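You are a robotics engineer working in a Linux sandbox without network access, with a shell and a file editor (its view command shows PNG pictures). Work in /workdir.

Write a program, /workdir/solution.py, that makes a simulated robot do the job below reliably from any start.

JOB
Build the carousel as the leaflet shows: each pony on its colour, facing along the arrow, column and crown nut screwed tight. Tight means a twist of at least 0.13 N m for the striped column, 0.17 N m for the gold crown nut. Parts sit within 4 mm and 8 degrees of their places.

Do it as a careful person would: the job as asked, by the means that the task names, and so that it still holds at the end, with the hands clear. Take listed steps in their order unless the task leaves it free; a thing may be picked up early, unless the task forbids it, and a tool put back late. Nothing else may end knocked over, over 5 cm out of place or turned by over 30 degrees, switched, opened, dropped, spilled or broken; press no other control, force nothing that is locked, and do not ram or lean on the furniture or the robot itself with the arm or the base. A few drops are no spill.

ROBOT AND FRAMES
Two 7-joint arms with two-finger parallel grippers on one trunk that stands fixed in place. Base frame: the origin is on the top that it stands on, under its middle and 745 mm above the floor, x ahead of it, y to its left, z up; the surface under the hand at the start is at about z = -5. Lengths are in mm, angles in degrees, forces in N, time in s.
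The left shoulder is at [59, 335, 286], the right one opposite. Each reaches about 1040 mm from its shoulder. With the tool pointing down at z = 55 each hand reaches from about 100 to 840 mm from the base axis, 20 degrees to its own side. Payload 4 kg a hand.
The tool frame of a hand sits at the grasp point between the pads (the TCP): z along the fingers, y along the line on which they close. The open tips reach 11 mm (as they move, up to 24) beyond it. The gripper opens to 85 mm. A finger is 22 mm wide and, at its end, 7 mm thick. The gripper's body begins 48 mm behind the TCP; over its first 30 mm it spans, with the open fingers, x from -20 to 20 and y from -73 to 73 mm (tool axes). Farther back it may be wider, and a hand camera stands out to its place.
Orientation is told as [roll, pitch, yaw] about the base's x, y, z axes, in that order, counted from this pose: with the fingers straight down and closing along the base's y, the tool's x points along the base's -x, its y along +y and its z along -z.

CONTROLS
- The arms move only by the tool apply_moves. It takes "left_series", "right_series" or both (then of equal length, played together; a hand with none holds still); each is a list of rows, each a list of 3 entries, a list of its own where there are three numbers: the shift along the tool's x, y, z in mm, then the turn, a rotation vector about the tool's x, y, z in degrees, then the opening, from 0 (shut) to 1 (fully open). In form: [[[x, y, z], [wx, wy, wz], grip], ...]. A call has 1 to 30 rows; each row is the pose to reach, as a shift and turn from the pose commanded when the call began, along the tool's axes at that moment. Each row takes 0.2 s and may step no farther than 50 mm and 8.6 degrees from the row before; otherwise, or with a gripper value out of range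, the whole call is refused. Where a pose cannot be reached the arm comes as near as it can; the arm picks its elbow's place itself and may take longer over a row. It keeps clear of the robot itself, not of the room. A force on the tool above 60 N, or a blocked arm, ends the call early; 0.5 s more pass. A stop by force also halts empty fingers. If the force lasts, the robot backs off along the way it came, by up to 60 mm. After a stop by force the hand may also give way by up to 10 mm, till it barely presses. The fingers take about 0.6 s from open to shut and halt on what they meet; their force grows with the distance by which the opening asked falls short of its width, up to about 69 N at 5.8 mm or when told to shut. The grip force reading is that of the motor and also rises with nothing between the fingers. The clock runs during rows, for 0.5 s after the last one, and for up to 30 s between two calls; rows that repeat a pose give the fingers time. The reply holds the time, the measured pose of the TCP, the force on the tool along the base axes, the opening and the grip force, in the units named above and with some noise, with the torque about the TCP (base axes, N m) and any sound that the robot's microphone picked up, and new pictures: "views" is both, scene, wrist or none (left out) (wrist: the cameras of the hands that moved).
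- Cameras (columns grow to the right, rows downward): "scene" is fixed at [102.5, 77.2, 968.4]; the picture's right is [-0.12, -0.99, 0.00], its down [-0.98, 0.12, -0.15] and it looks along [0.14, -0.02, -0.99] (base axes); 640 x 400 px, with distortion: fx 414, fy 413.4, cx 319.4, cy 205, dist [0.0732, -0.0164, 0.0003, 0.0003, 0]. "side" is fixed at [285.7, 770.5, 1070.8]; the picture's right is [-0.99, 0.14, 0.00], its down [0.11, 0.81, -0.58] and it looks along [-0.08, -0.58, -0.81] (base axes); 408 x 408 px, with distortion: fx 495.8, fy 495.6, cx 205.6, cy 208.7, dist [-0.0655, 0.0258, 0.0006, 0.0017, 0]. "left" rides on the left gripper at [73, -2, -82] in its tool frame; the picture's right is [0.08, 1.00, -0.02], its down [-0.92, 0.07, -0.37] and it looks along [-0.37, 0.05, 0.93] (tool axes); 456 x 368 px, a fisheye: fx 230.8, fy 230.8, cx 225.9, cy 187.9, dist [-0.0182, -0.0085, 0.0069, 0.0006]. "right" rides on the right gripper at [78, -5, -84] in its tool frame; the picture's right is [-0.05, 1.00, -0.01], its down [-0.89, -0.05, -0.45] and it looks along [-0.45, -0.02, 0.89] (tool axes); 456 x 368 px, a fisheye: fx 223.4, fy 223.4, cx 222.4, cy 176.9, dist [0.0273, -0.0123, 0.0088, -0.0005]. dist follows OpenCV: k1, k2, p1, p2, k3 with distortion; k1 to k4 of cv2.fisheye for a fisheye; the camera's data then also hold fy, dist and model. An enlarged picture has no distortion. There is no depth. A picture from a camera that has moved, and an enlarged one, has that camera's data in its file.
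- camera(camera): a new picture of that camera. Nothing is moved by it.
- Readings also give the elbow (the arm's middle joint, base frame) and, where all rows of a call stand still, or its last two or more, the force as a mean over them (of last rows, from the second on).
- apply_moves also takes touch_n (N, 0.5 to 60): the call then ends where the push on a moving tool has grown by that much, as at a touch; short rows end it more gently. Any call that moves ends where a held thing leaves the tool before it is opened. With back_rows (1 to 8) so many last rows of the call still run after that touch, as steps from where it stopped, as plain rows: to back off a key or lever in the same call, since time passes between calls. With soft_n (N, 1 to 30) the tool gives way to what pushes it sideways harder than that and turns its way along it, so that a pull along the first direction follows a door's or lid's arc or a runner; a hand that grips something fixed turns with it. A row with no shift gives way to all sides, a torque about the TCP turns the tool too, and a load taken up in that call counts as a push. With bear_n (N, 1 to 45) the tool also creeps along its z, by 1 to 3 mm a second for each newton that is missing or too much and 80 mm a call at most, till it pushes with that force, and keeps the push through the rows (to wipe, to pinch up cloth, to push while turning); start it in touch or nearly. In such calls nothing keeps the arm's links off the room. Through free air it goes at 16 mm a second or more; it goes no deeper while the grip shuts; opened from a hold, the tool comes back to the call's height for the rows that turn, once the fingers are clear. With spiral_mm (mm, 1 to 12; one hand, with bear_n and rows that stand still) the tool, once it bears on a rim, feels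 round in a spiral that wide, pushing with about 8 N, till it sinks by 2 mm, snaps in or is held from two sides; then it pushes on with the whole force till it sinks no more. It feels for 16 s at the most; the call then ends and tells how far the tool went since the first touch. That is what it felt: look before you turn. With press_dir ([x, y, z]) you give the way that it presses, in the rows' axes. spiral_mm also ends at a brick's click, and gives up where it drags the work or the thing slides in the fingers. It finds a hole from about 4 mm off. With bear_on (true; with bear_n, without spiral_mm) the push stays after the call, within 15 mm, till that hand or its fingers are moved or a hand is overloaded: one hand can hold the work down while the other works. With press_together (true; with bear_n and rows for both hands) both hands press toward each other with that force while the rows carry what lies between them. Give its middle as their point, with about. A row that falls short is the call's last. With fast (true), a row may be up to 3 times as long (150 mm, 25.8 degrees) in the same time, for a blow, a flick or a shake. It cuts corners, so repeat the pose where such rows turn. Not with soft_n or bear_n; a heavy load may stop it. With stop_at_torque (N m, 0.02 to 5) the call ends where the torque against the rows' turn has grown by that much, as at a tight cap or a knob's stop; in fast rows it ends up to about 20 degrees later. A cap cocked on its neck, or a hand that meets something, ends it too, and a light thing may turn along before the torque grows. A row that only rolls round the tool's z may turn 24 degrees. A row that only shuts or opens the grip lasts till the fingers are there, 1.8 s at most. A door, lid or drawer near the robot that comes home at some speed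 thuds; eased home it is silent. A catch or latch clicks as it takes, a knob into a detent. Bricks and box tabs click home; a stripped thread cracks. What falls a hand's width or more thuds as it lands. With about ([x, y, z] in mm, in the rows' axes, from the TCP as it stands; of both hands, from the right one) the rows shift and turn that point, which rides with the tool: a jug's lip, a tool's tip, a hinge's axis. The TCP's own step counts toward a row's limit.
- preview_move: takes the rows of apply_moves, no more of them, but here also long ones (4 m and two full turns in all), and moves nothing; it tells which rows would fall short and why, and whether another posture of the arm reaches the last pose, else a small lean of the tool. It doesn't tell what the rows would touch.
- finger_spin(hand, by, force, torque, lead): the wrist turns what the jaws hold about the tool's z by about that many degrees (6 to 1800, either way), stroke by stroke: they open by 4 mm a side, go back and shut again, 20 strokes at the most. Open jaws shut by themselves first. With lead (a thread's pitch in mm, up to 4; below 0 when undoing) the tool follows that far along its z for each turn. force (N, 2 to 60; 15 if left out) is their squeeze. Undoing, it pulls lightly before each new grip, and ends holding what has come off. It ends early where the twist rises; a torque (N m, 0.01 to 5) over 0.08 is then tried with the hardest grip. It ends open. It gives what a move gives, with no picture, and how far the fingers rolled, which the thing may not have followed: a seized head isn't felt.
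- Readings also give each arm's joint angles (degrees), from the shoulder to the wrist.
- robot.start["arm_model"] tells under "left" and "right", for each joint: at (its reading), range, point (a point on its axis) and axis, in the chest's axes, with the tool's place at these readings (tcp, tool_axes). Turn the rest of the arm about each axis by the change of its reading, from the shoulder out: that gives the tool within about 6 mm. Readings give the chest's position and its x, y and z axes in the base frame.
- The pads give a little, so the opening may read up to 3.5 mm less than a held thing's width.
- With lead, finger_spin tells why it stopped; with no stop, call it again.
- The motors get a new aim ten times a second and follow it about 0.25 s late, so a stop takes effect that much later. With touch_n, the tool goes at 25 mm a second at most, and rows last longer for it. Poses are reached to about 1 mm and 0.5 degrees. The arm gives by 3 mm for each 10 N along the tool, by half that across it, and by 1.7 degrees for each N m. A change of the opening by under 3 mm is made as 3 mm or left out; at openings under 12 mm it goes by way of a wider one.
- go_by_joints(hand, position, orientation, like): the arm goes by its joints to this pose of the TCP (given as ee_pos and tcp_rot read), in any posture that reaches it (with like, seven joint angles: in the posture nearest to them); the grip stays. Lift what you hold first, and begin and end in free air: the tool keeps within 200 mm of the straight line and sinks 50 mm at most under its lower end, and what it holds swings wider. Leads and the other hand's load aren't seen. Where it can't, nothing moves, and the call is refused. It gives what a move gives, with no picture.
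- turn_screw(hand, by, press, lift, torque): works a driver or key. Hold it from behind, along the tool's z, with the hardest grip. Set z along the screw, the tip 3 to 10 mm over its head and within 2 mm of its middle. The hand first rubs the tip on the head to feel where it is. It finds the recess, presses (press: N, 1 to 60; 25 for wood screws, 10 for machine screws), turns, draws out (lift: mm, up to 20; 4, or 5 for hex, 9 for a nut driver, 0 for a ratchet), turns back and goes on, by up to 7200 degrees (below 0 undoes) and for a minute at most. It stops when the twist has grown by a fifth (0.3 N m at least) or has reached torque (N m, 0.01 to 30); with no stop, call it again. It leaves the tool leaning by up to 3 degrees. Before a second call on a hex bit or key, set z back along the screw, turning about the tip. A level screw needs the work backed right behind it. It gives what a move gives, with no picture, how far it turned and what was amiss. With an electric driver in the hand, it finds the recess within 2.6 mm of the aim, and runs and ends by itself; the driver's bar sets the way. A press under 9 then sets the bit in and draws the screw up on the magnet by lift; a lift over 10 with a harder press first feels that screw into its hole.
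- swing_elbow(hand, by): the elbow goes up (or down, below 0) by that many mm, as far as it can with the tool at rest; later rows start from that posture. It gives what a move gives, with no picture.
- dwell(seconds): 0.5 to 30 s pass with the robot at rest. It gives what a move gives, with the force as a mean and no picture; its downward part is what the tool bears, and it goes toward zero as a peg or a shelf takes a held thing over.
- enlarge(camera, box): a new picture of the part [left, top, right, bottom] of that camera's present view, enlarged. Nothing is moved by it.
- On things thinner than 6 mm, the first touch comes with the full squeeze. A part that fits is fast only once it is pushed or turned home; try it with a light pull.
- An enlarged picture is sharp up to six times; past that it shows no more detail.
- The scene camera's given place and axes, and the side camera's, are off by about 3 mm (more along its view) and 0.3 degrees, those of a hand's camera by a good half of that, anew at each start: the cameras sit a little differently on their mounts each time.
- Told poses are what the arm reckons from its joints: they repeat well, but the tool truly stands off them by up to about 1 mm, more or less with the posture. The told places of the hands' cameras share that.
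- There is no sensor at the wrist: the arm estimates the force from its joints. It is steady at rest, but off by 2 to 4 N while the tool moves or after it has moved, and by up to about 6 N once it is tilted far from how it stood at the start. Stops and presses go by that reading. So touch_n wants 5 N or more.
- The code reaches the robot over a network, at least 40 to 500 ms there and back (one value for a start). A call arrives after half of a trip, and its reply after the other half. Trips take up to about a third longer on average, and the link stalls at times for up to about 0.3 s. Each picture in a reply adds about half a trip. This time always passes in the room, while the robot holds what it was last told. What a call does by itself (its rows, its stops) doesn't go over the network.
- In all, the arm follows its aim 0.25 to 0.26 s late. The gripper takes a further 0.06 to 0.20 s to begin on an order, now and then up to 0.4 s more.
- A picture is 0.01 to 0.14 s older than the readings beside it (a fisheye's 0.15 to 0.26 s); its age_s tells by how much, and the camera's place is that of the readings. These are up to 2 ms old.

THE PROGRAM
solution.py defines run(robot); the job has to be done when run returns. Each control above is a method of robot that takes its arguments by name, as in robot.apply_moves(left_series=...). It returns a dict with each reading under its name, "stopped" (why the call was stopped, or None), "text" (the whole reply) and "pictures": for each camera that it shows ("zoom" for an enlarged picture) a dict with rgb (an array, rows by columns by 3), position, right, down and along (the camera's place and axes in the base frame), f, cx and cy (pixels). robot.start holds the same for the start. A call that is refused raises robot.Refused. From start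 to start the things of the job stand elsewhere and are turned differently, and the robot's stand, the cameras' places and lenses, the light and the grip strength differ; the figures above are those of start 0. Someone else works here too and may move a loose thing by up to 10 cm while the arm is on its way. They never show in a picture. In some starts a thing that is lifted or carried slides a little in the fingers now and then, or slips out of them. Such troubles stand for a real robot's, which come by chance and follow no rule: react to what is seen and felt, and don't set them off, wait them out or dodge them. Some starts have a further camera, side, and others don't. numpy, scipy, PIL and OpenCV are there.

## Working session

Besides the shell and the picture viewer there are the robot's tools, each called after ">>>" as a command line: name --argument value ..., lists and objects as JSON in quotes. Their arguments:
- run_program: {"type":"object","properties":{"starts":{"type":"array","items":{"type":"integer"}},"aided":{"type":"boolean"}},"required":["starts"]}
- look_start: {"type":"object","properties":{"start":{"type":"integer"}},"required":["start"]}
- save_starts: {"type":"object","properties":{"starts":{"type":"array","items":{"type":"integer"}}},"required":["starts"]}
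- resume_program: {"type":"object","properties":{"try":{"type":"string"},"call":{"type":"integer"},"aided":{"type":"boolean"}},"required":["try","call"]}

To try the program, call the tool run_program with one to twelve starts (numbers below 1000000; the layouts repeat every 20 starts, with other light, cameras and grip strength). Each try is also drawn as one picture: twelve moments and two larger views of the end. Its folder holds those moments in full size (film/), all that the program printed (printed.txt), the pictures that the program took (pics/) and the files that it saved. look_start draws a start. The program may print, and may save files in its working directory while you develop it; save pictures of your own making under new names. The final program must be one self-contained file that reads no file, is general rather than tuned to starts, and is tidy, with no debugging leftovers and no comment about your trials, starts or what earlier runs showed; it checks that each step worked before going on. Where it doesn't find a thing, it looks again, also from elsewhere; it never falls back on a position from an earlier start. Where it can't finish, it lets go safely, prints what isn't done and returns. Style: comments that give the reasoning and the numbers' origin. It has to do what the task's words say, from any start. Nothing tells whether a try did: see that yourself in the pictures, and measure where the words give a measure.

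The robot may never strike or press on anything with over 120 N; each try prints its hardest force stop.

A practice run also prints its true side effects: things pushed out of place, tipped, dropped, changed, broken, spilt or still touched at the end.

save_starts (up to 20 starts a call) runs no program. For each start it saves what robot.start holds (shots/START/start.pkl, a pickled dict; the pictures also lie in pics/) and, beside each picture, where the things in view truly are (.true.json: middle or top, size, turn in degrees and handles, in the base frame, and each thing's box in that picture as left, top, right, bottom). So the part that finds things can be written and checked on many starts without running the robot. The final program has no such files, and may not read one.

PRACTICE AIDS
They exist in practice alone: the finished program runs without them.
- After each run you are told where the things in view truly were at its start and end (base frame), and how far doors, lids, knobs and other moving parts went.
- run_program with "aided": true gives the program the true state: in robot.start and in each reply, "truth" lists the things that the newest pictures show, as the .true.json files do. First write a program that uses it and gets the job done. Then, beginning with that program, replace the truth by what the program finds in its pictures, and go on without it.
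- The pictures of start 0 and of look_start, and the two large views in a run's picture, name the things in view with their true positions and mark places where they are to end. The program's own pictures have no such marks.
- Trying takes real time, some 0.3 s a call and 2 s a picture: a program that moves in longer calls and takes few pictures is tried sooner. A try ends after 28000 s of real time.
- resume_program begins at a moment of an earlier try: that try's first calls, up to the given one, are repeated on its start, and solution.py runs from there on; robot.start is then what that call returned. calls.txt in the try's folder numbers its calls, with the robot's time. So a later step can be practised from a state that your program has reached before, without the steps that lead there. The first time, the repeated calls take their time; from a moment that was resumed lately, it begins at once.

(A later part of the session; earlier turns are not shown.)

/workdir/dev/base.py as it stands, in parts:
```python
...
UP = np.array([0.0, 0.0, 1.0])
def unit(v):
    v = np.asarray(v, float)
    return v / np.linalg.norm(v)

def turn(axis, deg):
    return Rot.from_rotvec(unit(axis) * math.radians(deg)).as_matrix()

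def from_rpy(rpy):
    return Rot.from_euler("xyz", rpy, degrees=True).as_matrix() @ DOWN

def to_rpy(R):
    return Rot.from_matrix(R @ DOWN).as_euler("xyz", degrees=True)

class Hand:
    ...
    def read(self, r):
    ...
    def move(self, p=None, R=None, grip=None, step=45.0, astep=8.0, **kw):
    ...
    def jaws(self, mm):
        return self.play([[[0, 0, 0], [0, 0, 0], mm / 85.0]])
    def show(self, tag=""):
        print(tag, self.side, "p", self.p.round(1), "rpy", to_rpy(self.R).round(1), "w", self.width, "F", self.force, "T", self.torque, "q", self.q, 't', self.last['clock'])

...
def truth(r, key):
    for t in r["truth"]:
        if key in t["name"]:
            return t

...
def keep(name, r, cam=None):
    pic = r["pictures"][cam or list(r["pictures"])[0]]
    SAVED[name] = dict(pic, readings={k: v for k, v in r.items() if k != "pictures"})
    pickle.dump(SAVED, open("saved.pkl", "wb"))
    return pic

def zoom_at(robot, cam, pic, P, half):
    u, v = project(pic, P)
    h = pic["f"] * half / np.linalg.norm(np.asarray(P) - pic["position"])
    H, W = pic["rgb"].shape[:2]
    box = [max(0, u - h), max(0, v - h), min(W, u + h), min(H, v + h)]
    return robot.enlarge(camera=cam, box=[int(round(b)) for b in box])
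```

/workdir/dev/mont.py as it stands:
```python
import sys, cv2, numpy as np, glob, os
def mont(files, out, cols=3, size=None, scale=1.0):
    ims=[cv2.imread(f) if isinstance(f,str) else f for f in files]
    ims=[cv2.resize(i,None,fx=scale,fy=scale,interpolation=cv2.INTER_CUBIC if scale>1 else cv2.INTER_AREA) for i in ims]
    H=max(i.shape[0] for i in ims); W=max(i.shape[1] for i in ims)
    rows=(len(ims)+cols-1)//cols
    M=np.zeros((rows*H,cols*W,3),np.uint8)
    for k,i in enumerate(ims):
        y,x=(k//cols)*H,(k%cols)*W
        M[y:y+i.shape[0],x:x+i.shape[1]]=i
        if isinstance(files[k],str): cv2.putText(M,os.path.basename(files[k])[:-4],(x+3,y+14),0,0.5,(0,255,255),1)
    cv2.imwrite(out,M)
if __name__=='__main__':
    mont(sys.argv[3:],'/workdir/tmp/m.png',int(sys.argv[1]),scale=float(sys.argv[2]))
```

View /workdir/tmp/m.png

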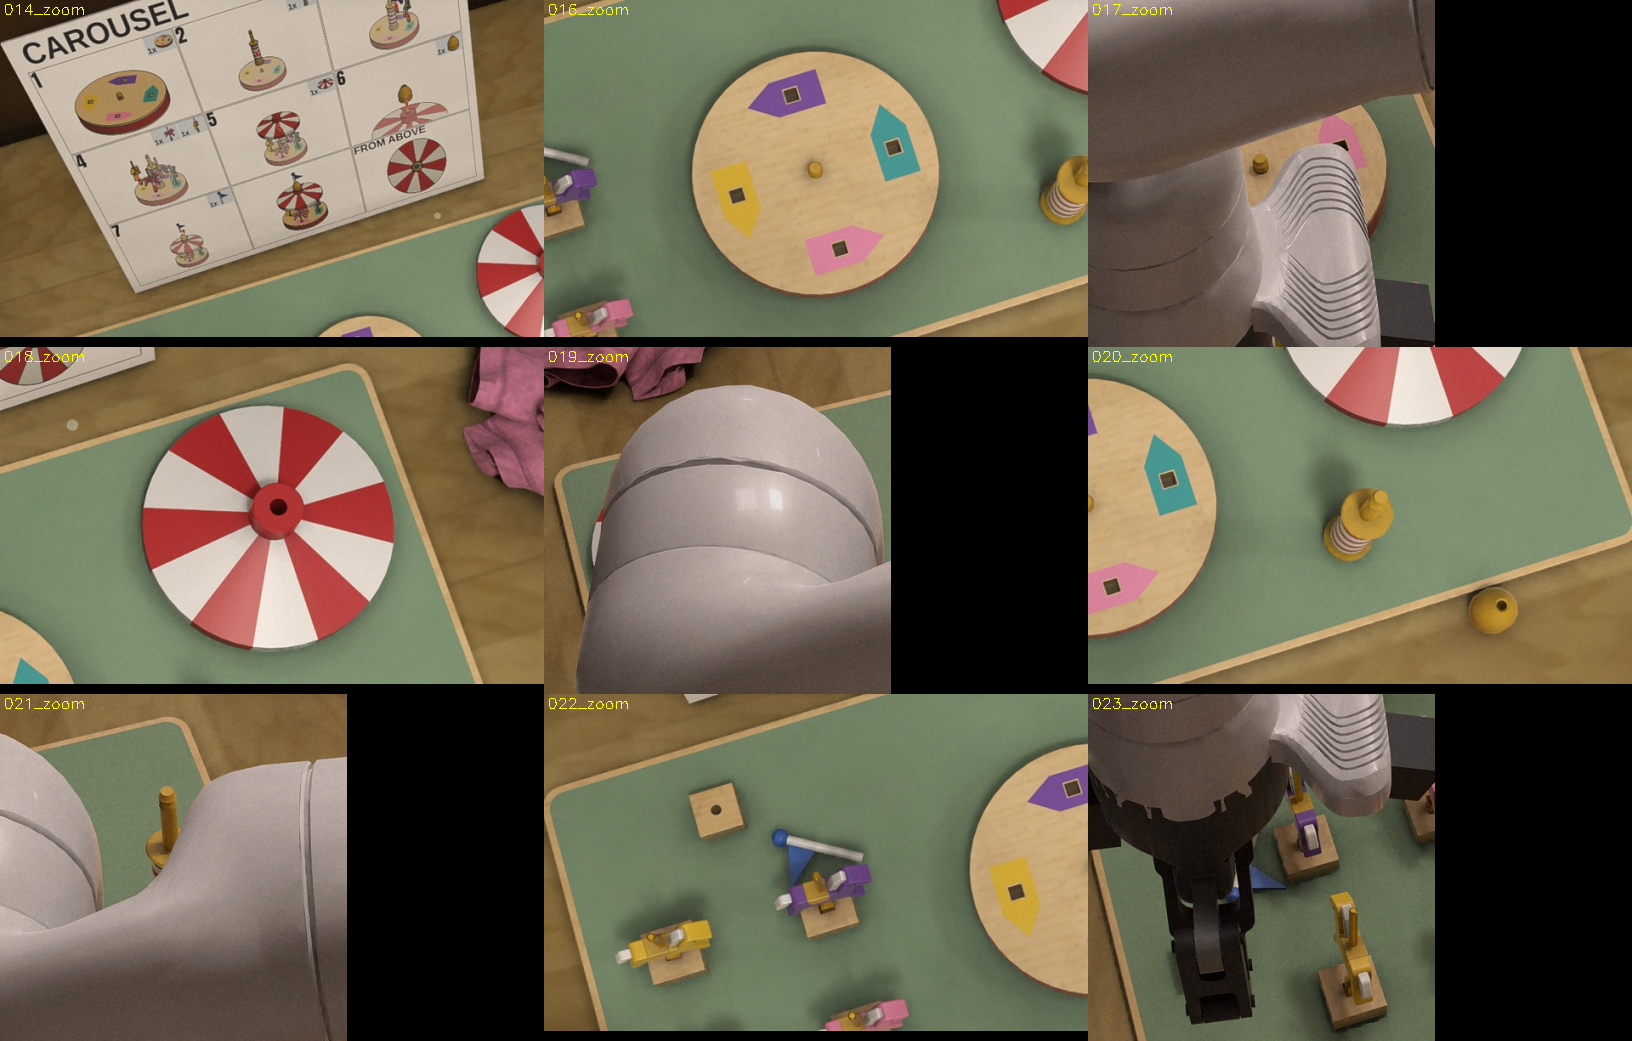

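```bash
cd /workdir; cat >> dev/base.py <<'EOF'

def cam_in_tool(robot, side):
    s = robot.start
    pic = s["pictures"][side] if side in s["pictures"] else robot.camera(camera=side)["pictures"][side]
    R = from_rpy(s[side + "_tcp_rot"]); p = np.array(s[side + "_ee_pos"])
    return dict(pic, position=R.T @ (pic["position"] - p), right=R.T @ pic["right"], down=R.T @ pic["down"], along=R.T @ pic["along"])

def cam_now(h):
    if not hasattr(h, "cam"): h.cam = cam_in_tool(h.robot, h.side)
    c = h.cam
    return dict(c, position=h.p + h.R @ c["position"], right=h.R @ c["right"], down=h.R @ c["down"], along=h.R @ c["along"])

def hz(h, name, P, half):
    return keep(name, zoom_at(h.robot, h.side, cam_now(h), P, half))
EOF
cat > dev/e2.py <<'EOF'

def aim(h, P, dist, rpy):
    cam_now(h)
    R = from_rpy(rpy)
    c = h.cam
    d = unit(c["along"] - 0.15 * c["down"])
    return np.asarray(P) - R @ (c["position"] + dist * d), R

def run(robot):
    L, Rr = Hand(robot, "left"), Hand(robot, "right")
    T = robot.start
    cam_now(L); cam_now(Rr)
    lf = truth(T, "leaflet")
    L.move([330, 420, 330])
    Rr.move([330, 90, 330])
    Rr.move([440, 110, 300], from_rpy([0, -45, 12]))
    r = robot.camera(camera="right"); pic = keep("leaf", r)
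    c = np.array(lf["centre"]); a = math.radians(lf["yaw"])
    ex = np.array([math.cos(a), math.sin(a), 0]); ey = np.array([-math.sin(a), math.cos(a), 0])
    upv = unit(ey * 140 + UP * 262)
    c = c - ey * 25
    for i, v in enumerate([75, -12, -98]):
        for j, u in enumerate([-135, 0, 135]):
            hz(Rr, f"leaf{i}{j}", c + u * ex + v * upv, 70)
    Rr.move([330, 0, 330], from_rpy([0, 0, 0]))
    Rr.move([300, -250, 300], from_rpy([0, 0, 90]))
    col = np.array(truth(T, "column")["centre"])
    Rr.move(*aim(Rr, col, 230, [0, -35, 80])); Rr.show()
    keep("colw", robot.camera(camera="right"))
    hz(Rr, "col", col, 80)
    hz(Rr, "coltop", col + [0, 0, 35], 40)
    hz(Rr, "colbot", col + [0, 0, -35], 40)
    hz(Rr, "nut", truth(T, "nut")["centre"], 40)
    hz(Rr, "plat", truth(T, "platform")["centre"], 80)
    hz(Rr, "can", truth(T, "canopy")["centre"], 80)
    Rr.move([300, -250, 300], from_rpy([0, 0, 0]))
    P = np.array(truth(T, "purple")["centre"])
    L.move([330, 250, 330], from_rpy([0, 0, -90]))
    L.move([330, 250, 330], from_rpy([0, 0, -170])); L.show()
    L.move(*aim(L, P, 210, [0, -20, -170])); L.show()
    keep("ponyw", robot.camera(camera="left"))
    hz(L, "pony", P, 60)
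    hz(L, "pony2", truth(T, "pink car")["centre"], 60)
    hz(L, "pony3", truth(T, "yellow")["centre"], 60)
    hz(L, "pen", truth(T, "pennant")["centre"], 45)
EOF
cat dev/base.py dev/e2.py > solution.py
```

```text
(no output)
```

>>> run_program --starts '[0]' --aided true

```text
start 0: the program ran to its end; ended at 34 s after 32 calls; force stops 0; side effects: none; picture: runs/003_start0/film.png
truly, at the start (base frame, mm): pink carousel pony middle [209.0, 226.0, 49.0], turned -80.0 degrees; teal carousel pony middle [191.0, 324.0, 49.0], turned -80.0 degrees; purple carousel pony middle [293.0, 240.0, 49.0], turned -80.0 degrees; yellow carousel pony middle [273.0, 338.0, 49.0], turned -80.0 degrees; striped canopy middle [401.0, -142.0, 23.0], turned 44.0 degrees; blue pennant middle [320.0, 253.0, 4.0], turned 159.0 degrees; striped column middle [256.0, -86.0, 65.0], turned -177.0 degrees; gold crown nut middle [200.0, -169.0, 11.0], turned -79.0 degrees; carousel leaflet middle [575.0, 138.0, 127.0], turned -78.0 degrees; book middle [421.0, 573.0, 98.0], turned -33.0 degrees; carousel platform middle [293.0, 73.0, 17.0], turned -80.0 degrees; green work board middle [312.0, 77.0, 4.0], turned -80.0 degrees; pink t-shirt middle [428.0, -385.0, 27.0], its own corners (two of the hem, then the upper outer ends) [[447.0, -462.0, -4.0], [425.0, -393.0, -4.0], [516.0, -319.0, -4.0], [362.0, -453.0, -4.0]], the middle of its top edge [435.0, -299.0, 0.0], 20% lying open
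truly, at the end (base frame, mm): pink carousel pony middle [209.0, 225.0, 49.0], turned -80.0 degrees; teal carousel pony middle [191.0, 323.0, 49.0], turned -80.0 degrees; purple carousel pony middle [292.0, 240.0, 49.0], turned -80.0 degrees; yellow carousel pony middle [271.0, 337.0, 49.0], turned -80.0 degrees; striped canopy middle [401.0, -142.0, 23.0], turned 44.0 degrees; blue pennant middle [320.0, 253.0, 4.0], turned 159.0 degrees; striped column middle [256.0, -86.0, 65.0], turned -177.0 degrees; gold crown nut middle [200.0, -169.0, 11.0], turned -79.0 degrees; pink t-shirt middle [428.0, -385.0, 27.0], its own corners (two of the hem, then the upper outer ends) [[447.0, -462.0, -4.0], [425.0, -393.0, -4.0], [516.0, -319.0, -4.0], [362.0, -453.0, -4.0]], the middle of its top edge [435.0, -299.0, 0.0], 20% lying open; carousel platform middle [293.0, 73.0, 17.0], turned -80.0 degrees; carousel leaflet middle [575.0, 138.0, 127.0], turned -78.0 degrees; green work board middle [312.0, 77.0, 4.0], turned -80.0 degrees; book middle [421.0, 573.0, 98.0], turned -33.0 degrees
 right p [ 245.  -170.4  193.6] rpy [ -0.7 -30.   81.5] w 85.3 F [ 1.  -1.8  0.4] T [ 0.23  0.09 -0.03] q [ -41.6   71.9 -133.   145.1   61.2   71.7  146.1] t 20.1
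 left p [329.6 250.1 328.7] rpy [  0.    0.3 -93.4] w 85.3 F [ 0.2  2.1 -1.2] T [-0.14 -0.03  0.11] q [ -29.    61.6 -132.9  104.8   46.4  117.5  175.2] t 30.3
 left p [328.5 249.  326.7] rpy [ -0.1  -0.2 -94.4] w 85.3 F [ 0.7  2.8 -0.4] T [-0.27  0.07  0.07] q [ -28.9   62.1 -133.3  105.3   46.4  117.3  175.6] t 31.3
```

```bash
cd /workdir; cat > dev/ms.py <<'EOF'
# montage of saved pictures: ms.py RUN cols scale rot names...
import sys, pickle, cv2, glob, fnmatch
sys.path.insert(0,'/workdir/dev')
from mont import mont
ims=[]
for rid in sys.argv[1].split(','):
    run=sorted(glob.glob(f'/workdir/runs/{int(rid):03d}_*'))[0]
    S=pickle.load(open(run+'/saved.pkl','rb'))
    for pat in sys.argv[5:]:
        for n in S:
            if fnmatch.fnmatch(n,pat) and 'rgb' in S[n]:
                im=S[n]['rgb'][:,:,::-1].copy()
                if sys.argv[4]=='1': im=im[::-1,::-1].copy()
                cv2.putText(im,rid+' '+n,(3,14),0,0.5,(0,255,255),1)
                ims.append(im)
mont(ims,'/workdir/tmp/m.png',int(sys.argv[2]),scale=float(sys.argv[3]))
EOF
python3 dev/ms.py 3 3 1.0 1 'leaf??'; cp tmp/m.png tmp/m1.png; python3 dev/ms.py 3 4 0.9 1 'col*' nut plat can 'pony*' pen
```

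```text
(no output)
```

View /workdir/tmp/m1.png

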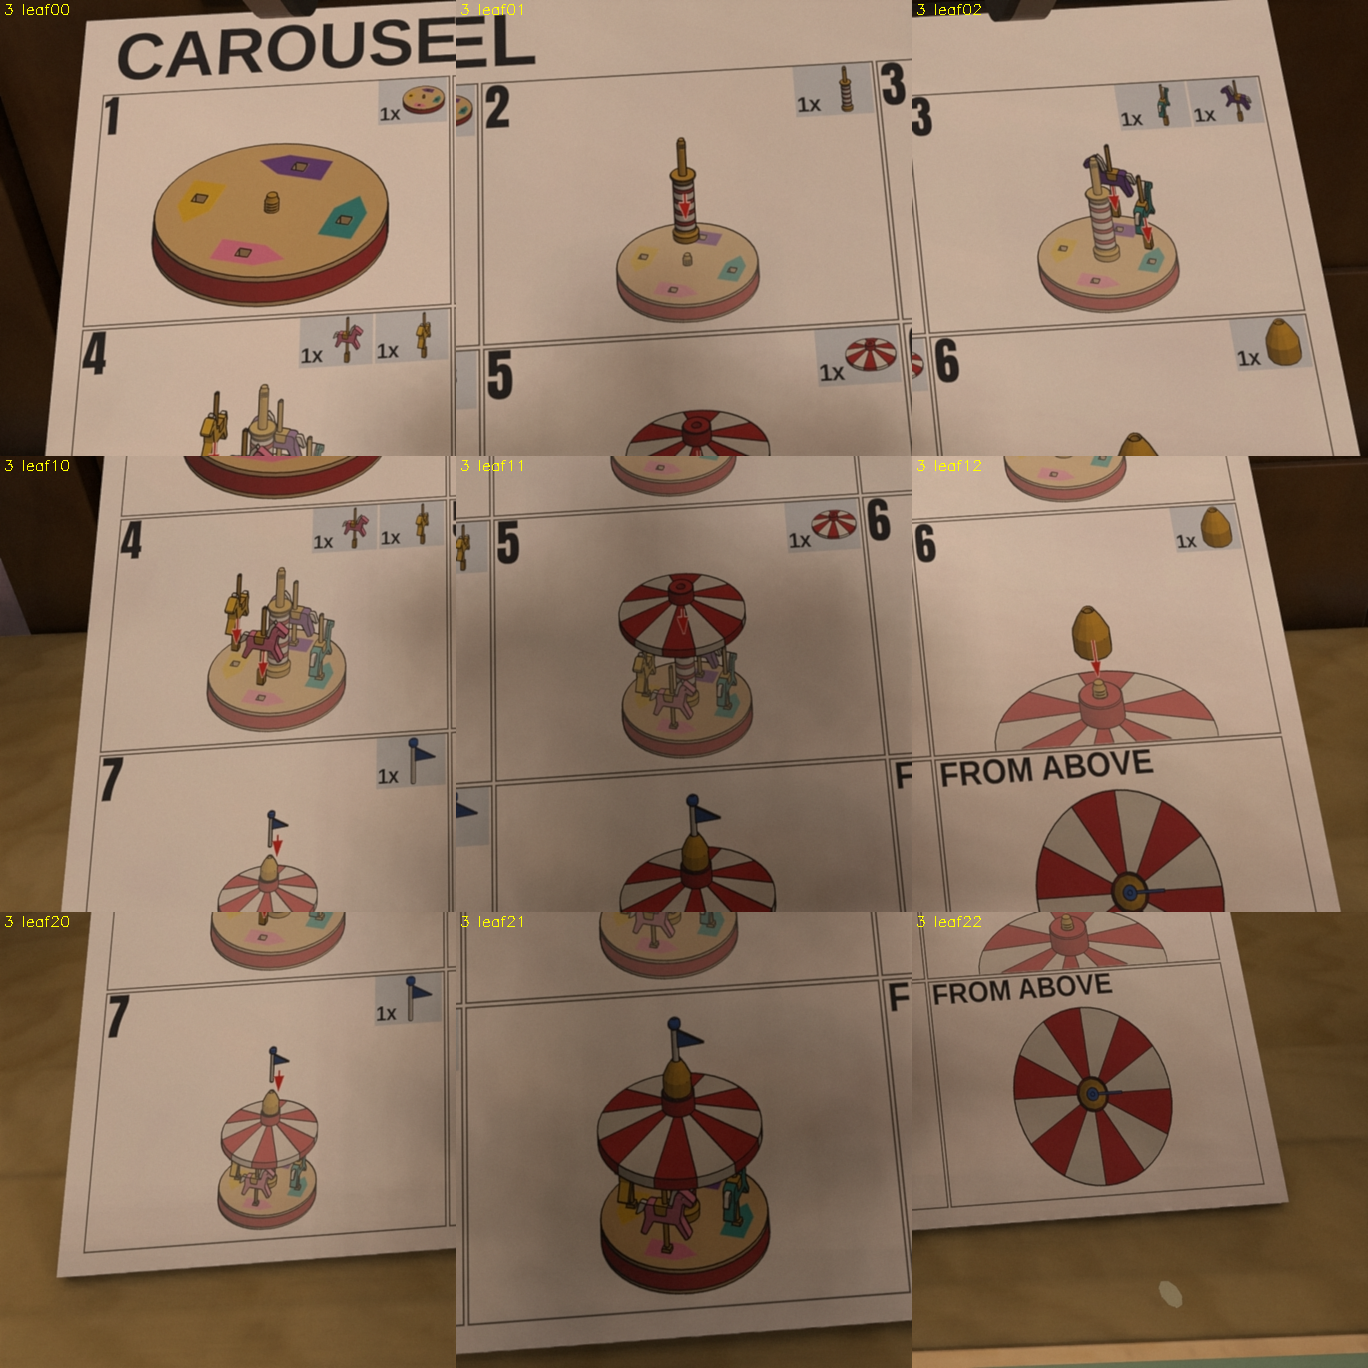

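View /workdir/tmp/m.png

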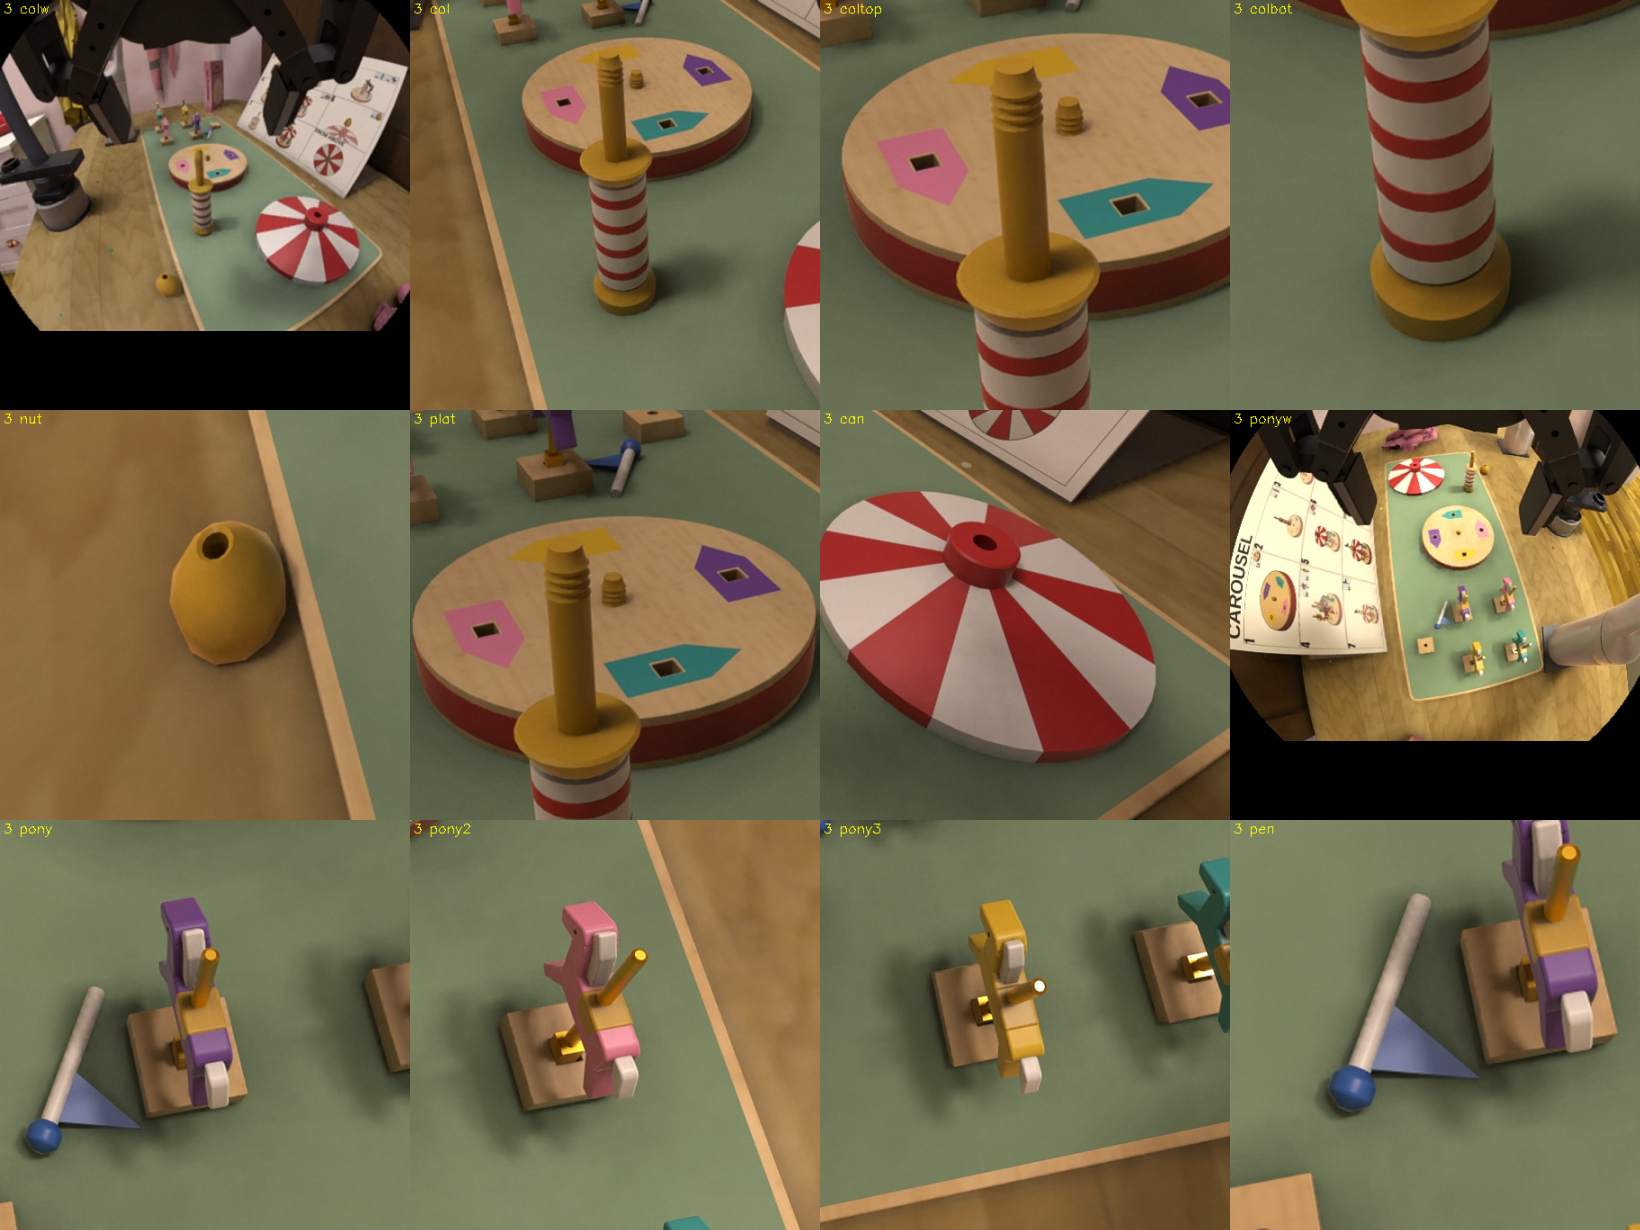

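```bash
cd /workdir; cat > dev/t1.py <<'EOF'
import sys; sys.path.insert(0,'dev')
from base import *
np.set_printoptions(precision=2,suppress=True)
for s in (0,7):
  d=pickle.load(open(f'shots/{s}/start.pkl','rb'))
  print(d['chest position'], d['chest axes'])
  for side in ('left','right'):
    m=d['arm_model'][side]
    R=np.eye(3); t=np.zeros(3)
    for i in range(7):
        p=np.array(m['point'][i]); a=np.array(m['axis'][i])
        print(side,i,R@p+t,R@a)
        Ri=turn(a,-m['at'][i])
        t=t+R@(p-Ri@p); R=R@Ri
    print(R@np.array(m['tcp'])+t, (R@np.array(m['tool_axes']).T).round(2).tolist())
for s in range(20):
  d=pickle.load(open(f'shots/{s}/start.pkl','rb'))
  class Rb: start=d
  print(s,*[np.r_[cam_in_tool(Rb,x)['position'],cam_in_tool(Rb,x)['along']] for x in ('left','right')], d['arm_model']['left']['point'][0])
EOF
python3 dev/t1.py
```

```text
[0.1, 0.0, 285.7] [[1.0, 0.0002, 0.0], [-0.0002, 1.0, 0.0], [0.0, 0.0, 1.0]]
left 0 [  60.   330.  -128.3] [ 0.  0. -1.]
left 1 [ 60.05 335.38   0.  ] [-0.  1.  0.]
left 2 [ 59.95 341.75 210.34] [-0. -0.  1.]
left 3 [ 59.9  335.4  420.78] [-0.  1.  0.]
left 4 [ 59.83 328.96 629.28] [-0.  0.  1.]
left 5 [ 59.88 328.83 735.16] [0. 1. 0.]
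left 6 [ 59.83 328.63 902.66] [-0. -0.  1.]
[  59.78  328.64 1044.66] [[-1.0, 0.0, -0.0], [-0.0, -1.0, -0.0], [-0.0, -0.0, 1.0]]
right 0 [  60.  -330.  -128.3] [0. 0. 1.]
right 1 [  60.02 -335.36    0.  ] [0. 1. 0.]
right 2 [  59.94 -341.72  210.43] [-0. -0. -1.]
right 3 [  60.01 -335.38  420.75] [ 0.  1. -0.]
right 4 [  59.98 -328.98  629.14] [-0. -0. -1.]
right 5 [  60.04 -328.83  735.03] [0. 1. 0.]
right 6 [  60.03 -328.68  902.43] [-0. -0. -1.]
[  60.1  -328.71 1044.53] [[-1.0, -0.0, 0.0], [0.0, -1.0, 0.0], [0.0, 0.0, 1.0]]
[0.1, 0.0, 285.9] [[1.0, 0.0001, 0.0], [-0.0001, 1.0, 0.0], [0.0, 0.0, 1.0]]
left 0 [  60.   330.  -128.3] [ 0.  0. -1.]
left 1 [ 59.96 335.41   0.  ] [-0.  1.  0.]
left 2 [ 60.   341.74 210.47] [ 0. -0.  1.]
left 3 [ 60.05 335.36 420.77] [-0.  1. -0.]
left 4 [ 59.98 328.98 629.17] [0. 0. 1.]
left 5 [ 60.   328.75 735.08] [-0.  1. -0.]
left 6 [ 59.99 328.6  902.58] [0. 0. 1.]
[  59.99  328.55 1044.58] [[-1.0, 0.0, 0.0], [-0.0, -1.0, 0.0], [0.0, 0.0, 1.0]]
right 0 [  60.  -330.  -128.3] [0. 0. 1.]
right 1 [  60.01 -335.33    0.  ] [0. 1. 0.]
right 2 [  59.98 -341.81  210.43] [-0.  0. -1.]
right 3 [  60.08 -335.4   420.78] [-0.  1. -0.]
right 4 [  60.11 -329.06  629.18] [ 0.  0. -1.]
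right 5 [  60.07 -328.9   735.16] [0. 1. 0.]
right 6 [  60.11 -328.73  902.66] [-0.  0. -1.]
[  60.07 -328.69 1044.66] [[-1.0, -0.0, 0.0], [0.0, -1.0, -0.0], [0.0, -0.0, 1.0]]
0 [ 72.74  -1.8  -82.37  -0.37   0.05   0.93] [ 76.76  -4.86 -82.84  -0.45  -0.02   0.89] [60.0, 330.0, -128.3]
1 [ 77.2    2.3  -85.3   -0.35   0.05   0.93] [ 78.8   -4.4  -79.7   -0.49  -0.     0.87] [60.0, 330.0, -128.3]
2 [ 80.81   2.14 -82.98  -0.47   0.04   0.88] [ 76.85   3.33 -81.43  -0.44  -0.02   0.9 ] [60.0, 330.0, -128.3]
3 [ 78.16  -1.2  -82.04  -0.36   0.01   0.93] [ 81.25  -2.56 -86.24  -0.46  -0.05   0.89] [60.0, 330.0, -128.3]
4 [ 76.8    5.4  -80.4   -0.51   0.     0.86] [ 81.1    0.95 -83.2   -0.5   -0.01   0.86] [60.0, 330.0, -128.3]
5 [ 83.5   -1.7  -85.2   -0.47  -0.06   0.88] [ 73.4   -4.1  -82.1   -0.45  -0.05   0.89] [60.0, 330.0, -128.3]
6 [ 77.7   -1.94 -81.7   -0.38  -0.01   0.93] [ 76.43   5.38 -80.08  -0.42  -0.06   0.9 ] [60.0, 330.0, -128.3]
7 [ 77.15   1.85 -85.37  -0.4   -0.01   0.92] [ 74.9   -3.95 -84.21  -0.35  -0.     0.94] [60.0, 330.0, -128.3]
8 [ 76.96   5.57 -86.13  -0.39  -0.06   0.92] [ 79.8    4.64 -81.49  -0.38  -0.05   0.92] [60.0, 330.0, -128.3]
9 [ 75.71  -4.17 -84.8   -0.4    0.01   0.92] [ 77.8    0.4  -84.1   -0.43   0.01   0.9 ] [60.0, 330.0, -128.3]
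10 [ 76.85   2.5  -84.33  -0.46  -0.05   0.89] [ 77.56   0.54 -82.44  -0.44  -0.03   0.9 ] [60.0, 330.0, -128.3]
11 [ 78.5    2.22 -84.5   -0.48   0.02   0.88] [ 73.79  -4.03 -79.3   -0.47  -0.02   0.88] [60.0, 330.0, -128.3]
12 [ 77.5   -1.36 -83.7   -0.45   0.02   0.89] [ 78.2   -0.84 -82.    -0.5   -0.01   0.86] [60.0, 330.0, -128.3]
13 [ 80.54   0.5  -80.46  -0.4    0.04   0.91] [ 75.25  -1.87 -83.47  -0.36   0.05   0.93] [60.0, 330.0, -128.3]
14 [ 82.61   3.83 -82.97  -0.47   0.06   0.88] [ 74.06   0.77 -80.13  -0.39   0.04   0.92] [60.0, 330.0, -128.3]
15 [ 77.49  -3.74 -81.2   -0.44   0.04   0.9 ] [ 77.25  -0.6  -85.73  -0.51  -0.02   0.86] [60.0, 330.0, -128.3]
16 [ 74.8    3.9  -81.4   -0.39   0.02   0.92] [ 80.22  -1.36 -79.68  -0.44   0.01   0.9 ] [60.0, 330.0, -128.3]
17 [ 81.24   0.76 -80.56  -0.48  -0.06   0.88] [ 74.51  -4.57 -80.8   -0.41   0.02   0.91] [60.0, 330.0, -128.3]
18 [ 82.65   3.1  -84.54  -0.37  -0.05   0.93] [ 79.35   3.05 -83.33  -0.43   0.05   0.9 ] [60.0, 330.0, -128.3]
19 [ 72.5   -4.4  -82.3   -0.37   0.06   0.93] [ 78.     1.8  -80.3   -0.46  -0.05   0.89] [60.0, 330.0, -128.3]
```

View /workdir/runs/003_start0/film.png

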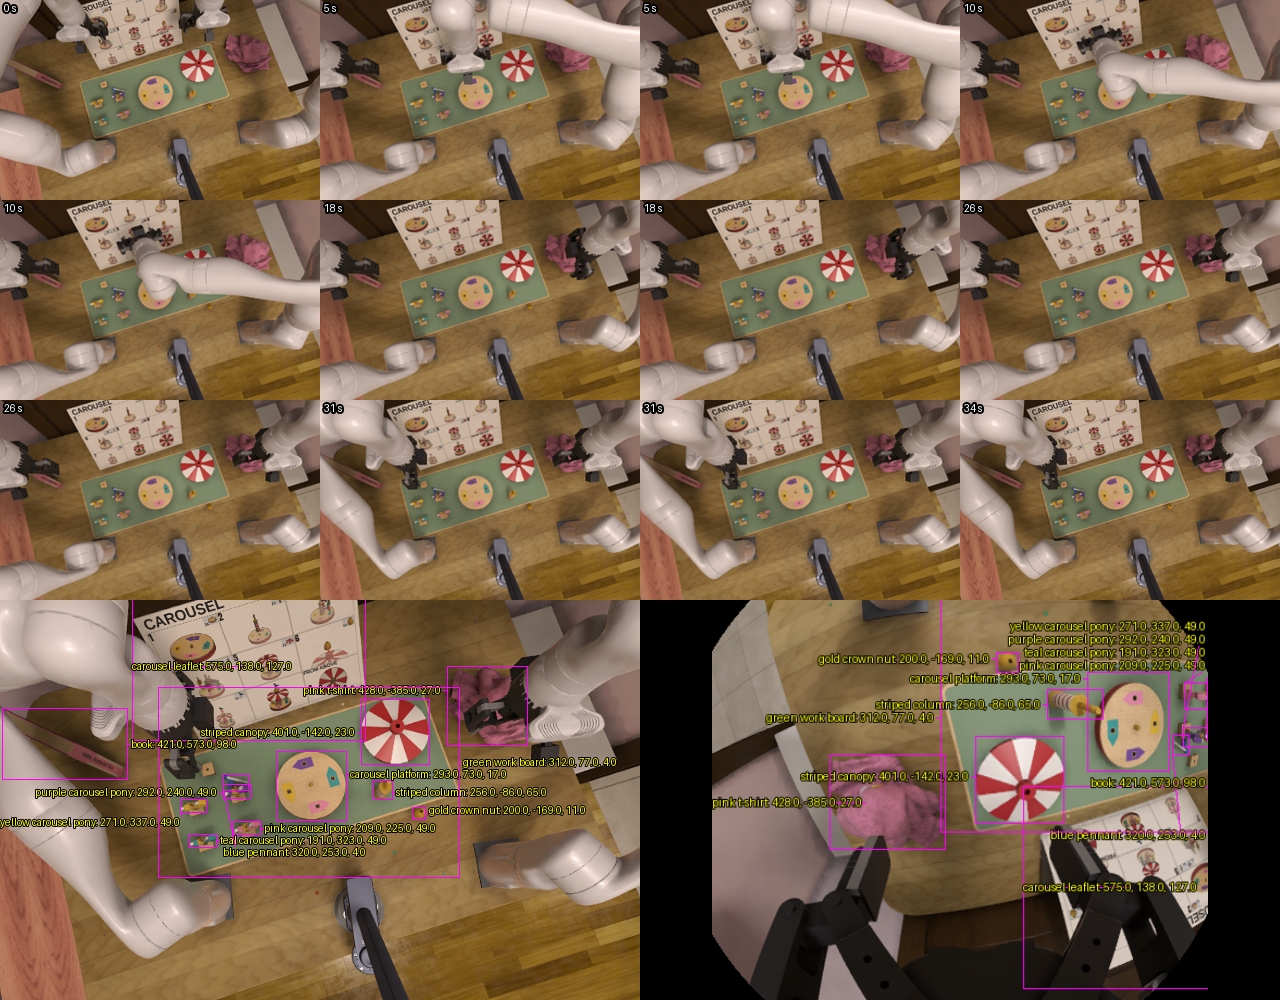

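```bash
cd /workdir; cat >> dev/base.py <<'EOF'

def turns(axis, rad):
    """Rotation matrices about one axis for an array of angles."""
    return Rot.from_rotvec(np.outer(rad, axis)).as_matrix()

class Chain:
    def __init__(self, start, side):
        model = start["arm_model"][side]
        R, t = np.array(start["chest axes"]).T, np.array(start["chest position"])
        self.points, self.axes = [], []
        for point, axis, at in zip(model["point"], model["axis"], model["at"]):
            self.points.append(R @ point + t)
            self.axes.append(unit(R @ axis))
            back = turn(axis, -at)
            t, R = t + R @ (point - back @ point), R @ back
        self.tcp, self.tool = R @ model["tcp"] + t, R @ np.array(model["tool_axes"]).T
        self.low, self.high = np.array(model["range"]).T
        self.signs = np.sign(np.sum(self.axes, axis=1))
        self.shoulder = np.r_[self.points[0][:2], self.points[1][2]]
        self.upper = self.points[3][2] - self.points[1][2]
        self.fore = self.points[5][2] - self.points[3][2]
        self.palm = self.tcp[2] - self.points[5][2]

    def forward(self, q):
        q = np.radians(np.atleast_2d(q))
        R, t = np.tile(np.eye(3), (len(q), 1, 1)), np.zeros((len(q), 3))
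        joints = []
        for point, axis, angle in zip(self.points, self.axes, q.T):
            joints.append(R @ point + t)
            step = turns(axis, angle)
            t, R = t + np.einsum("nij,nj->ni", R, point - step @ point), R @ step
        return R @ self.tcp + t, R @ self.tool, joints[3], joints[5]

    def postures(self, p, R, swivels=np.arange(-90, 91, 7.5)):
        reach = p - R[:, 2] * self.palm - self.shoulder
        span = np.linalg.norm(reach)
        bend = (span**2 - self.upper**2 - self.fore**2) / (2 * self.upper * self.fore)
        if abs(bend) >= 1:
            return np.zeros((0, 7)), np.zeros(0)
        n = reach / span
        foot = (span**2 + self.upper**2 - self.fore**2) / (2 * span)
        swivels = np.asarray(swivels, float)
        out = turns(n, np.radians(swivels)) @ unit(UP - n[2] * n)
        z = (foot * n + math.sqrt(self.upper**2 - foot**2) * out) / self.upper
        y = np.cross(out, n)
        A = np.stack([np.cross(y, z), y, z], -1)
        B = (A @ turns([0, 1, 0], [math.acos(bend)])).transpose(0, 2, 1) @ R @ self.tool.T
        def zyz(M, s):
            return np.c_[np.arctan2(s * M[:, 1, 2], s * M[:, 0, 2]), s * np.arccos(np.clip(M[:, 2, 2], -1, 1)), np.arctan2(s * M[:, 2, 1], -s * M[:, 2, 0])]
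        q = np.vstack([np.c_[zyz(A, a), np.full(len(A), math.acos(bend)), zyz(B, b)] for a in (1, -1) for b in (1, -1)])
        q = np.degrees(q) * self.signs
        ok = ((q > self.low) & (q < self.high)).all(1)
        return q[ok], np.tile(swivels, 4)[ok]

def best_q(ch, p, R):
    q, sw = ch.postures(np.asarray(p, float), R)
    if not len(q): return None
    room = np.minimum(q - ch.low, ch.high - q)
    cost = (np.maximum(0, 25 - room)**2).sum(1) / 5 + np.abs(sw) + 0.2 * np.abs(q[:, [0, 2, 4]]).sum(1)
    return q[cost.argmin()]

def jgo(h, p, R):
    if not hasattr(h, "chain"): h.chain = Chain(h.robot.start, h.side)
    q = best_q(h.chain, p, R)
    if q is None:
        print("no posture", p, to_rpy(R)); return False
    try:
        r = h.read(h.robot.go_by_joints(hand=h.side, position=[float(x) for x in p], orientation=to_rpy(R).tolist(), like=q.tolist()))
    except h.robot.Refused as e:
        print("refused", e); return False
    print("jgo", h.side, q.round(0), h.q.round(0), (h.p - p).round(1), r["text"].split("clock")[0], r["clock"])
    return True

def look_pose(h, P, dist, az, elev, off=0.0):
    """camera at azimuth az, elevation elev from P, under the tool; the target lies off degrees below the tool's z"""
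    cam_now(h)
    R = from_rpy([0, -(90 - elev + off), az + 180])
    a, e = math.radians(az), math.radians(elev)
    C = np.asarray(P) + dist * np.array([math.cos(a) * math.cos(e), math.sin(a) * math.cos(e), math.sin(e)])
    return C - R @ h.cam["position"], R
EOF
cat > dev/t1.py <<'EOF'
import sys,time; sys.path.insert(0,'dev')
from base import *
np.set_printoptions(precision=1,suppress=True)
d=pickle.load(open(f'shots/0/start.pkl','rb'))
class Rb: start=d
for side in ('left','right'):
    ch=Chain(d,side); h=Hand(Rb,side)
    print(ch.forward(h.q), h.p)
    t=time.time()
    q=best_q(ch,h.p,h.R); print(q,h.q,ch.forward(q)[:2],time.time()-t)
    for P,az in (([209,226,50],-170),([209,226,50],-140),([273,338,50],10),([256,-86,65],100),([256,-86,65],-100),([256,-86,65],-150),([401,-142,23],150)):
        p,R=look_pose(h,P,220,az,12,-25); print(side,P,az,p,best_q(ch,p,R))
EOF
python3 dev/t1.py
```

```text
(array([[465. , 281.7, 260.5]]), array([[[-1.,  0., -0.],
        [ 0.,  1.,  0.],
        [ 0.,  0., -1.]]]), array([[186.7, 371.9, 684.9]]), array([[465.2, 281.8, 570. ]])) [464.9 281.7 260. ]
[-31.3  23.  -53.6  96.2  19.4  70.8 153.3] [-15.6  18.9 -29.9  95.4  10.   68.4 163.4] (array([[454.4, 280.1, 264.1]]), array([[[-1., -0., -0.],
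        [-0.,  1.,  0.],
        [ 0.,  0., -1.]]])) 0.0006840229034423828
left [209, 226, 50] -170 [104.7 209.4 104.3] [140.6  40.8   0.  142.4  30.7  50.3  -2. ]
left [209, 226, 50] -140 [126.9 159.5 104.3] [110.4  42.2   0.  125.2  26.   64.2   6.9]
left [273, 338, 50] 10 [377.3 354.6 104.3] [-6.9 56.2  0.  80.6 -2.5 96.1 -2.2]
left [256, -86, 65] 100 [239.4  18.3 119.3] None
left [256, -86, 65] -100 [ 235.9 -189.7  119.3] None
left [256, -86, 65] -150 [ 163.6 -137.3  119.3] [100.6  58.5   0.   71.1  37.3  91.   35.8]
left [401, -142, 23] 150 [310.4 -87.6  77.3] [ 83.   46.    0.  135.2 127.8  53.7  -1.2]
(array([[ 448.2, -103.7,  281.6]]), array([[[-1.,  0.,  0.],
        [ 0.,  1.,  0.],
        [-0.,  0., -1.]]]), array([[ 226. , -311.9,  672. ]]), array([[ 447.8, -104.3,  591.1]])) [ 448.2 -104.   281.8]
[ 30.2  20.4  -0.   86.   -0.   73.5 149.8] [  8.4  23.8 -32.3  85.1  12.9  74.7 138.1] (array([[ 447.5, -102.7,  281.8]]), array([[[-1., -0.,  0.],
        [-0.,  1.,  0.],
        [-0.,  0., -1.]]])) 0.0004115104675292969
right [209, 226, 50] -170 [106.9 212.9 107.2] [111.5  53.4  -0.   87.2  57.2  68.6  41.9]
right [209, 226, 50] -140 [127.1 163.6 107.2] [110.1  42.   -0.  124.2  99.1  49.5  17.2]
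right [273, 338, 50] 10 [375.1 351.1 107.2] None
right [256, -86, 65] 100 [242.9  16.1 122.2] [ 76.7  58.8  -0.   69.7  18.8 101.5  18.5]
right [256, -86, 65] -100 [ 233.4 -186.4  122.2] None
right [256, -86, 65] -150 [ 164.5 -133.2  122.2] None
right [401, -142, 23] 150 [314.4 -86.4  80.2] [ 83.8  46.7  -0.  121.7  59.2  58.3  12.5]
```

```bash
cd /workdir; sed -i 's/R = from_rpy(\[0, -(90 - elev + off), az + 180\])/R = from_rpy([0, -(90 - elev + off), az + 180])/' dev/base.py; cat > dev/e3.py <<'EOF'

def see(h, P, dist, az, elev, off):
    p, R = look_pose(h, P, dist, az, elev, off)
    h.move([h.p[0], h.p[1], 300])
    if jgo(h, [p[0], p[1], 300], R):
        h.move(p, R); h.show()

def run(robot):
    L, Rr = Hand(robot, "left"), Hand(robot, "right")
    T = robot.start
    cam_now(L); cam_now(Rr)
    C = lambda k: np.array(truth(T, k)["centre"])
    Rr.move([350, -400, 330])
    see(L, C("pink car"), 200, -165, 15, -30)
    hz(L, "pinkside", C("pink car"), 58)
    see(L, C("yellow"), 200, 15, 15, -30)
    hz(L, "yelside", C("yellow"), 58)
    hz(L, "purside", C("purple"), 58)
    hz(L, "pen", C("pennant"), 40)
    see(L, C("purple"), 200, 10, 15, -35)
    hz(L, "purside2", C("purple"), 58)
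    L.move([L.p[0], L.p[1], 330])
    jgo(L, [350, 400, 330], from_rpy([0, 0, 90]))
    see(Rr, C("column"), 230, 120, 15, -30)
    hz(Rr, "col", C("column"), 75)
    hz(Rr, "coltop", C("column") + [0, 0, 40], 35)
    hz(Rr, "nut", C("nut"), 35)
    hz(Rr, "can", C("canopy"), 90)
    see(Rr, C("platform"), 210, -150, 20, -25)
    hz(Rr, "plat", C("platform"), 90)
    hz(Rr, "stud", C("platform") + [0, 0, 10], 30)
    # gripper views
    Rr.move([Rr.p[0], Rr.p[1], 330])
    jgo(Rr, *look_pose(Rr, [330, 200, 380], 400, -90, 0, -20))
    jgo(L, [330, 200, 280], from_rpy([0, 0, 180]))
    hz(Rr, "g1", [330, 200, 400], 170)
    jgo(L, [330, 200, 280], from_rpy([0, 0, 90]))
    hz(Rr, "g2", [330, 200, 400], 170)
    L.jaws(12)
    hz(Rr, "g3", [330, 200, 330], 90)
    L.jaws(35)
    hz(Rr, "g4", [330, 200, 330], 90)
    L.move(R=from_rpy([0, 0, 180]))
    hz(Rr, "g5", [330, 200, 330], 110)
EOF
cat dev/base.py dev/e3.py > solution.py
```

```text
(no output)
```

>>> run_program --starts '[0]' --aided true

```text
start 0: the program ran to its end; ended at 89 s after 40 calls; force stops 0; side effects: none; picture: runs/004_start0/film.png
truly, at the start (base frame, mm): pink carousel pony middle [209.0, 226.0, 49.0], turned -80.0 degrees; teal carousel pony middle [191.0, 324.0, 49.0], turned -80.0 degrees; purple carousel pony middle [293.0, 240.0, 49.0], turned -80.0 degrees; yellow carousel pony middle [273.0, 338.0, 49.0], turned -80.0 degrees; striped canopy middle [401.0, -142.0, 23.0], turned 44.0 degrees; blue pennant middle [320.0, 253.0, 4.0], turned 159.0 degrees; striped column middle [256.0, -86.0, 65.0], turned -177.0 degrees; gold crown nut middle [200.0, -169.0, 11.0], turned -79.0 degrees; carousel leaflet middle [575.0, 138.0, 127.0], turned -78.0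 degrees; book middle [421.0, 573.0, 98.0], turned -33.0 degrees; carousel platform middle [293.0, 73.0, 17.0], turned -80.0 degrees; green work board middle [312.0, 77.0, 4.0], turned -80.0 degrees; pink t-shirt middle [428.0, -385.0, 27.0], its own corners (two of the hem, then the upper outer ends) [[447.0, -462.0, -4.0], [425.0, -393.0, -4.0], [516.0, -319.0, -4.0], [362.0, -453.0, -4.0]], the middle of its top edge [435.0, -299.0, 0.0], 20% lying open
truly, at the end (base frame, mm): pink carousel pony middle [209.0, 225.0, 49.0], turned -80.0 degrees; teal carousel pony middle [191.0, 323.0, 49.0], turned -80.0 degrees; purple carousel pony middle [292.0, 240.0, 49.0], turned -80.0 degrees; yellow carousel pony middle [271.0, 337.0, 49.0], turned -80.0 degrees; striped canopy middle [401.0, -142.0, 23.0], turned 44.0 degrees; blue pennant middle [320.0, 253.0, 4.0], turned 159.0 degrees; striped column middle [256.0, -86.0, 65.0], turned -177.0 degrees; gold crown nut middle [200.0, -169.0, 11.0], turned -79.0 degrees; carousel platform middle [293.0, 73.0, 17.0], turned -80.0 degrees; green work board middle [312.0, 77.0, 4.0], turned -80.0 degrees; carousel leaflet middle [580.0, 139.0, 127.0], turned -79.0 degrees; book middle [421.0, 573.0, 98.0], turned -33.0 degrees
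refused it found no way there; nothing moved
jgo left [ -9.  32.   0.  81.  -4. 112.  -5.] [ -9.  32.   2.  81.  -5. 112.  -4.] [ 0.3 -0.3 -0.7]  16.1
 left p [353.6 359.3  94.2] rpy [  -0.3  -45.2 -164.8] w 85.3 F [ 1.3 -1.6 -1.4] T [0.25 0.12 0.13] q [-9.5 49.4  0.3 92.5 -3.8 83.2 -3.2] t 17.9
jgo left [  5.  31.  -0.  79. -10. 109. -15.] [  4.  31.  -0.  79. -10. 108. -15.] [-0.2 -0.7 -0.1]  22.9
 left p [376.4 253.7  83.7] rpy [   0.   -39.8 -169.9] w 85.3 F [-1.   0.5  0.1] T [ 0.07 -0.17  0.39] q [ 4.3 48.4 -0.2 92.5 -9.4 78.1 -9.5] t 24.7
jgo left [-14.  -1.   0. 103.   0.  78. 104.] [-15.  -1.  -1. 103.  -0.  78. 104.] [ 0.1  0.3 -0.1]  34.0
jgo right [ 93.  35.  12.  77.  20. 105.  38.] [ 91.  35.   9.  77.  22. 106.  37.] [ 0.2 -0.1  0.1]  44.0
 right p [204.9  11.6 119.7] rpy [ -0.2 -45.  -60. ] w 85.3 F [-2.5 -0.1  1.6] T [ 0.31 -0.08  0.13] q [90.6 48.4  8.  87.8 19.1 82.5 27.4] t 45.6
jgo right [ 97.   1.  -0. 126.  58.  50.  75.] [ 94.   1.  -3. 126.  58.  50.  75.] [ 0.1 -0.3  0.2]  53.0
 right p [217.2  33.3  83.7] rpy [ -0.4 -45.   30.1] w 85.3 F [-1.3 -1.5  0.1] T [ 0.16 -0.22  0.11] q [ 89.4  38.9 -10.4 141.9 110.   51.2   3.2] t 55.4
jgo right [-12.   2.  -0. 123. -67.  88. -54.] [-10.   2.   2. 123. -67.  89. -54.] [-0.   0.  -0.2]  67.3
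jgo left [ 26.   1.   0. 111.  -0.  68. -26.] [  6.   2. -20. 110.   0.  68. -26.] [-0.2  0.1  0.1]  74.8
jgo left [ 26.   1.   0. 111.   0.  68.  64.] [  4.   2. -22. 110.   1.  68.  64.] [ 0.2  0.1 -0.1]  80.8
```

```bash
cd /workdir; python3 dev/ms.py 4 4 0.9 1 '*side*' pen 'col*' nut can plat stud 'g?'
```

```text
(no output)
```

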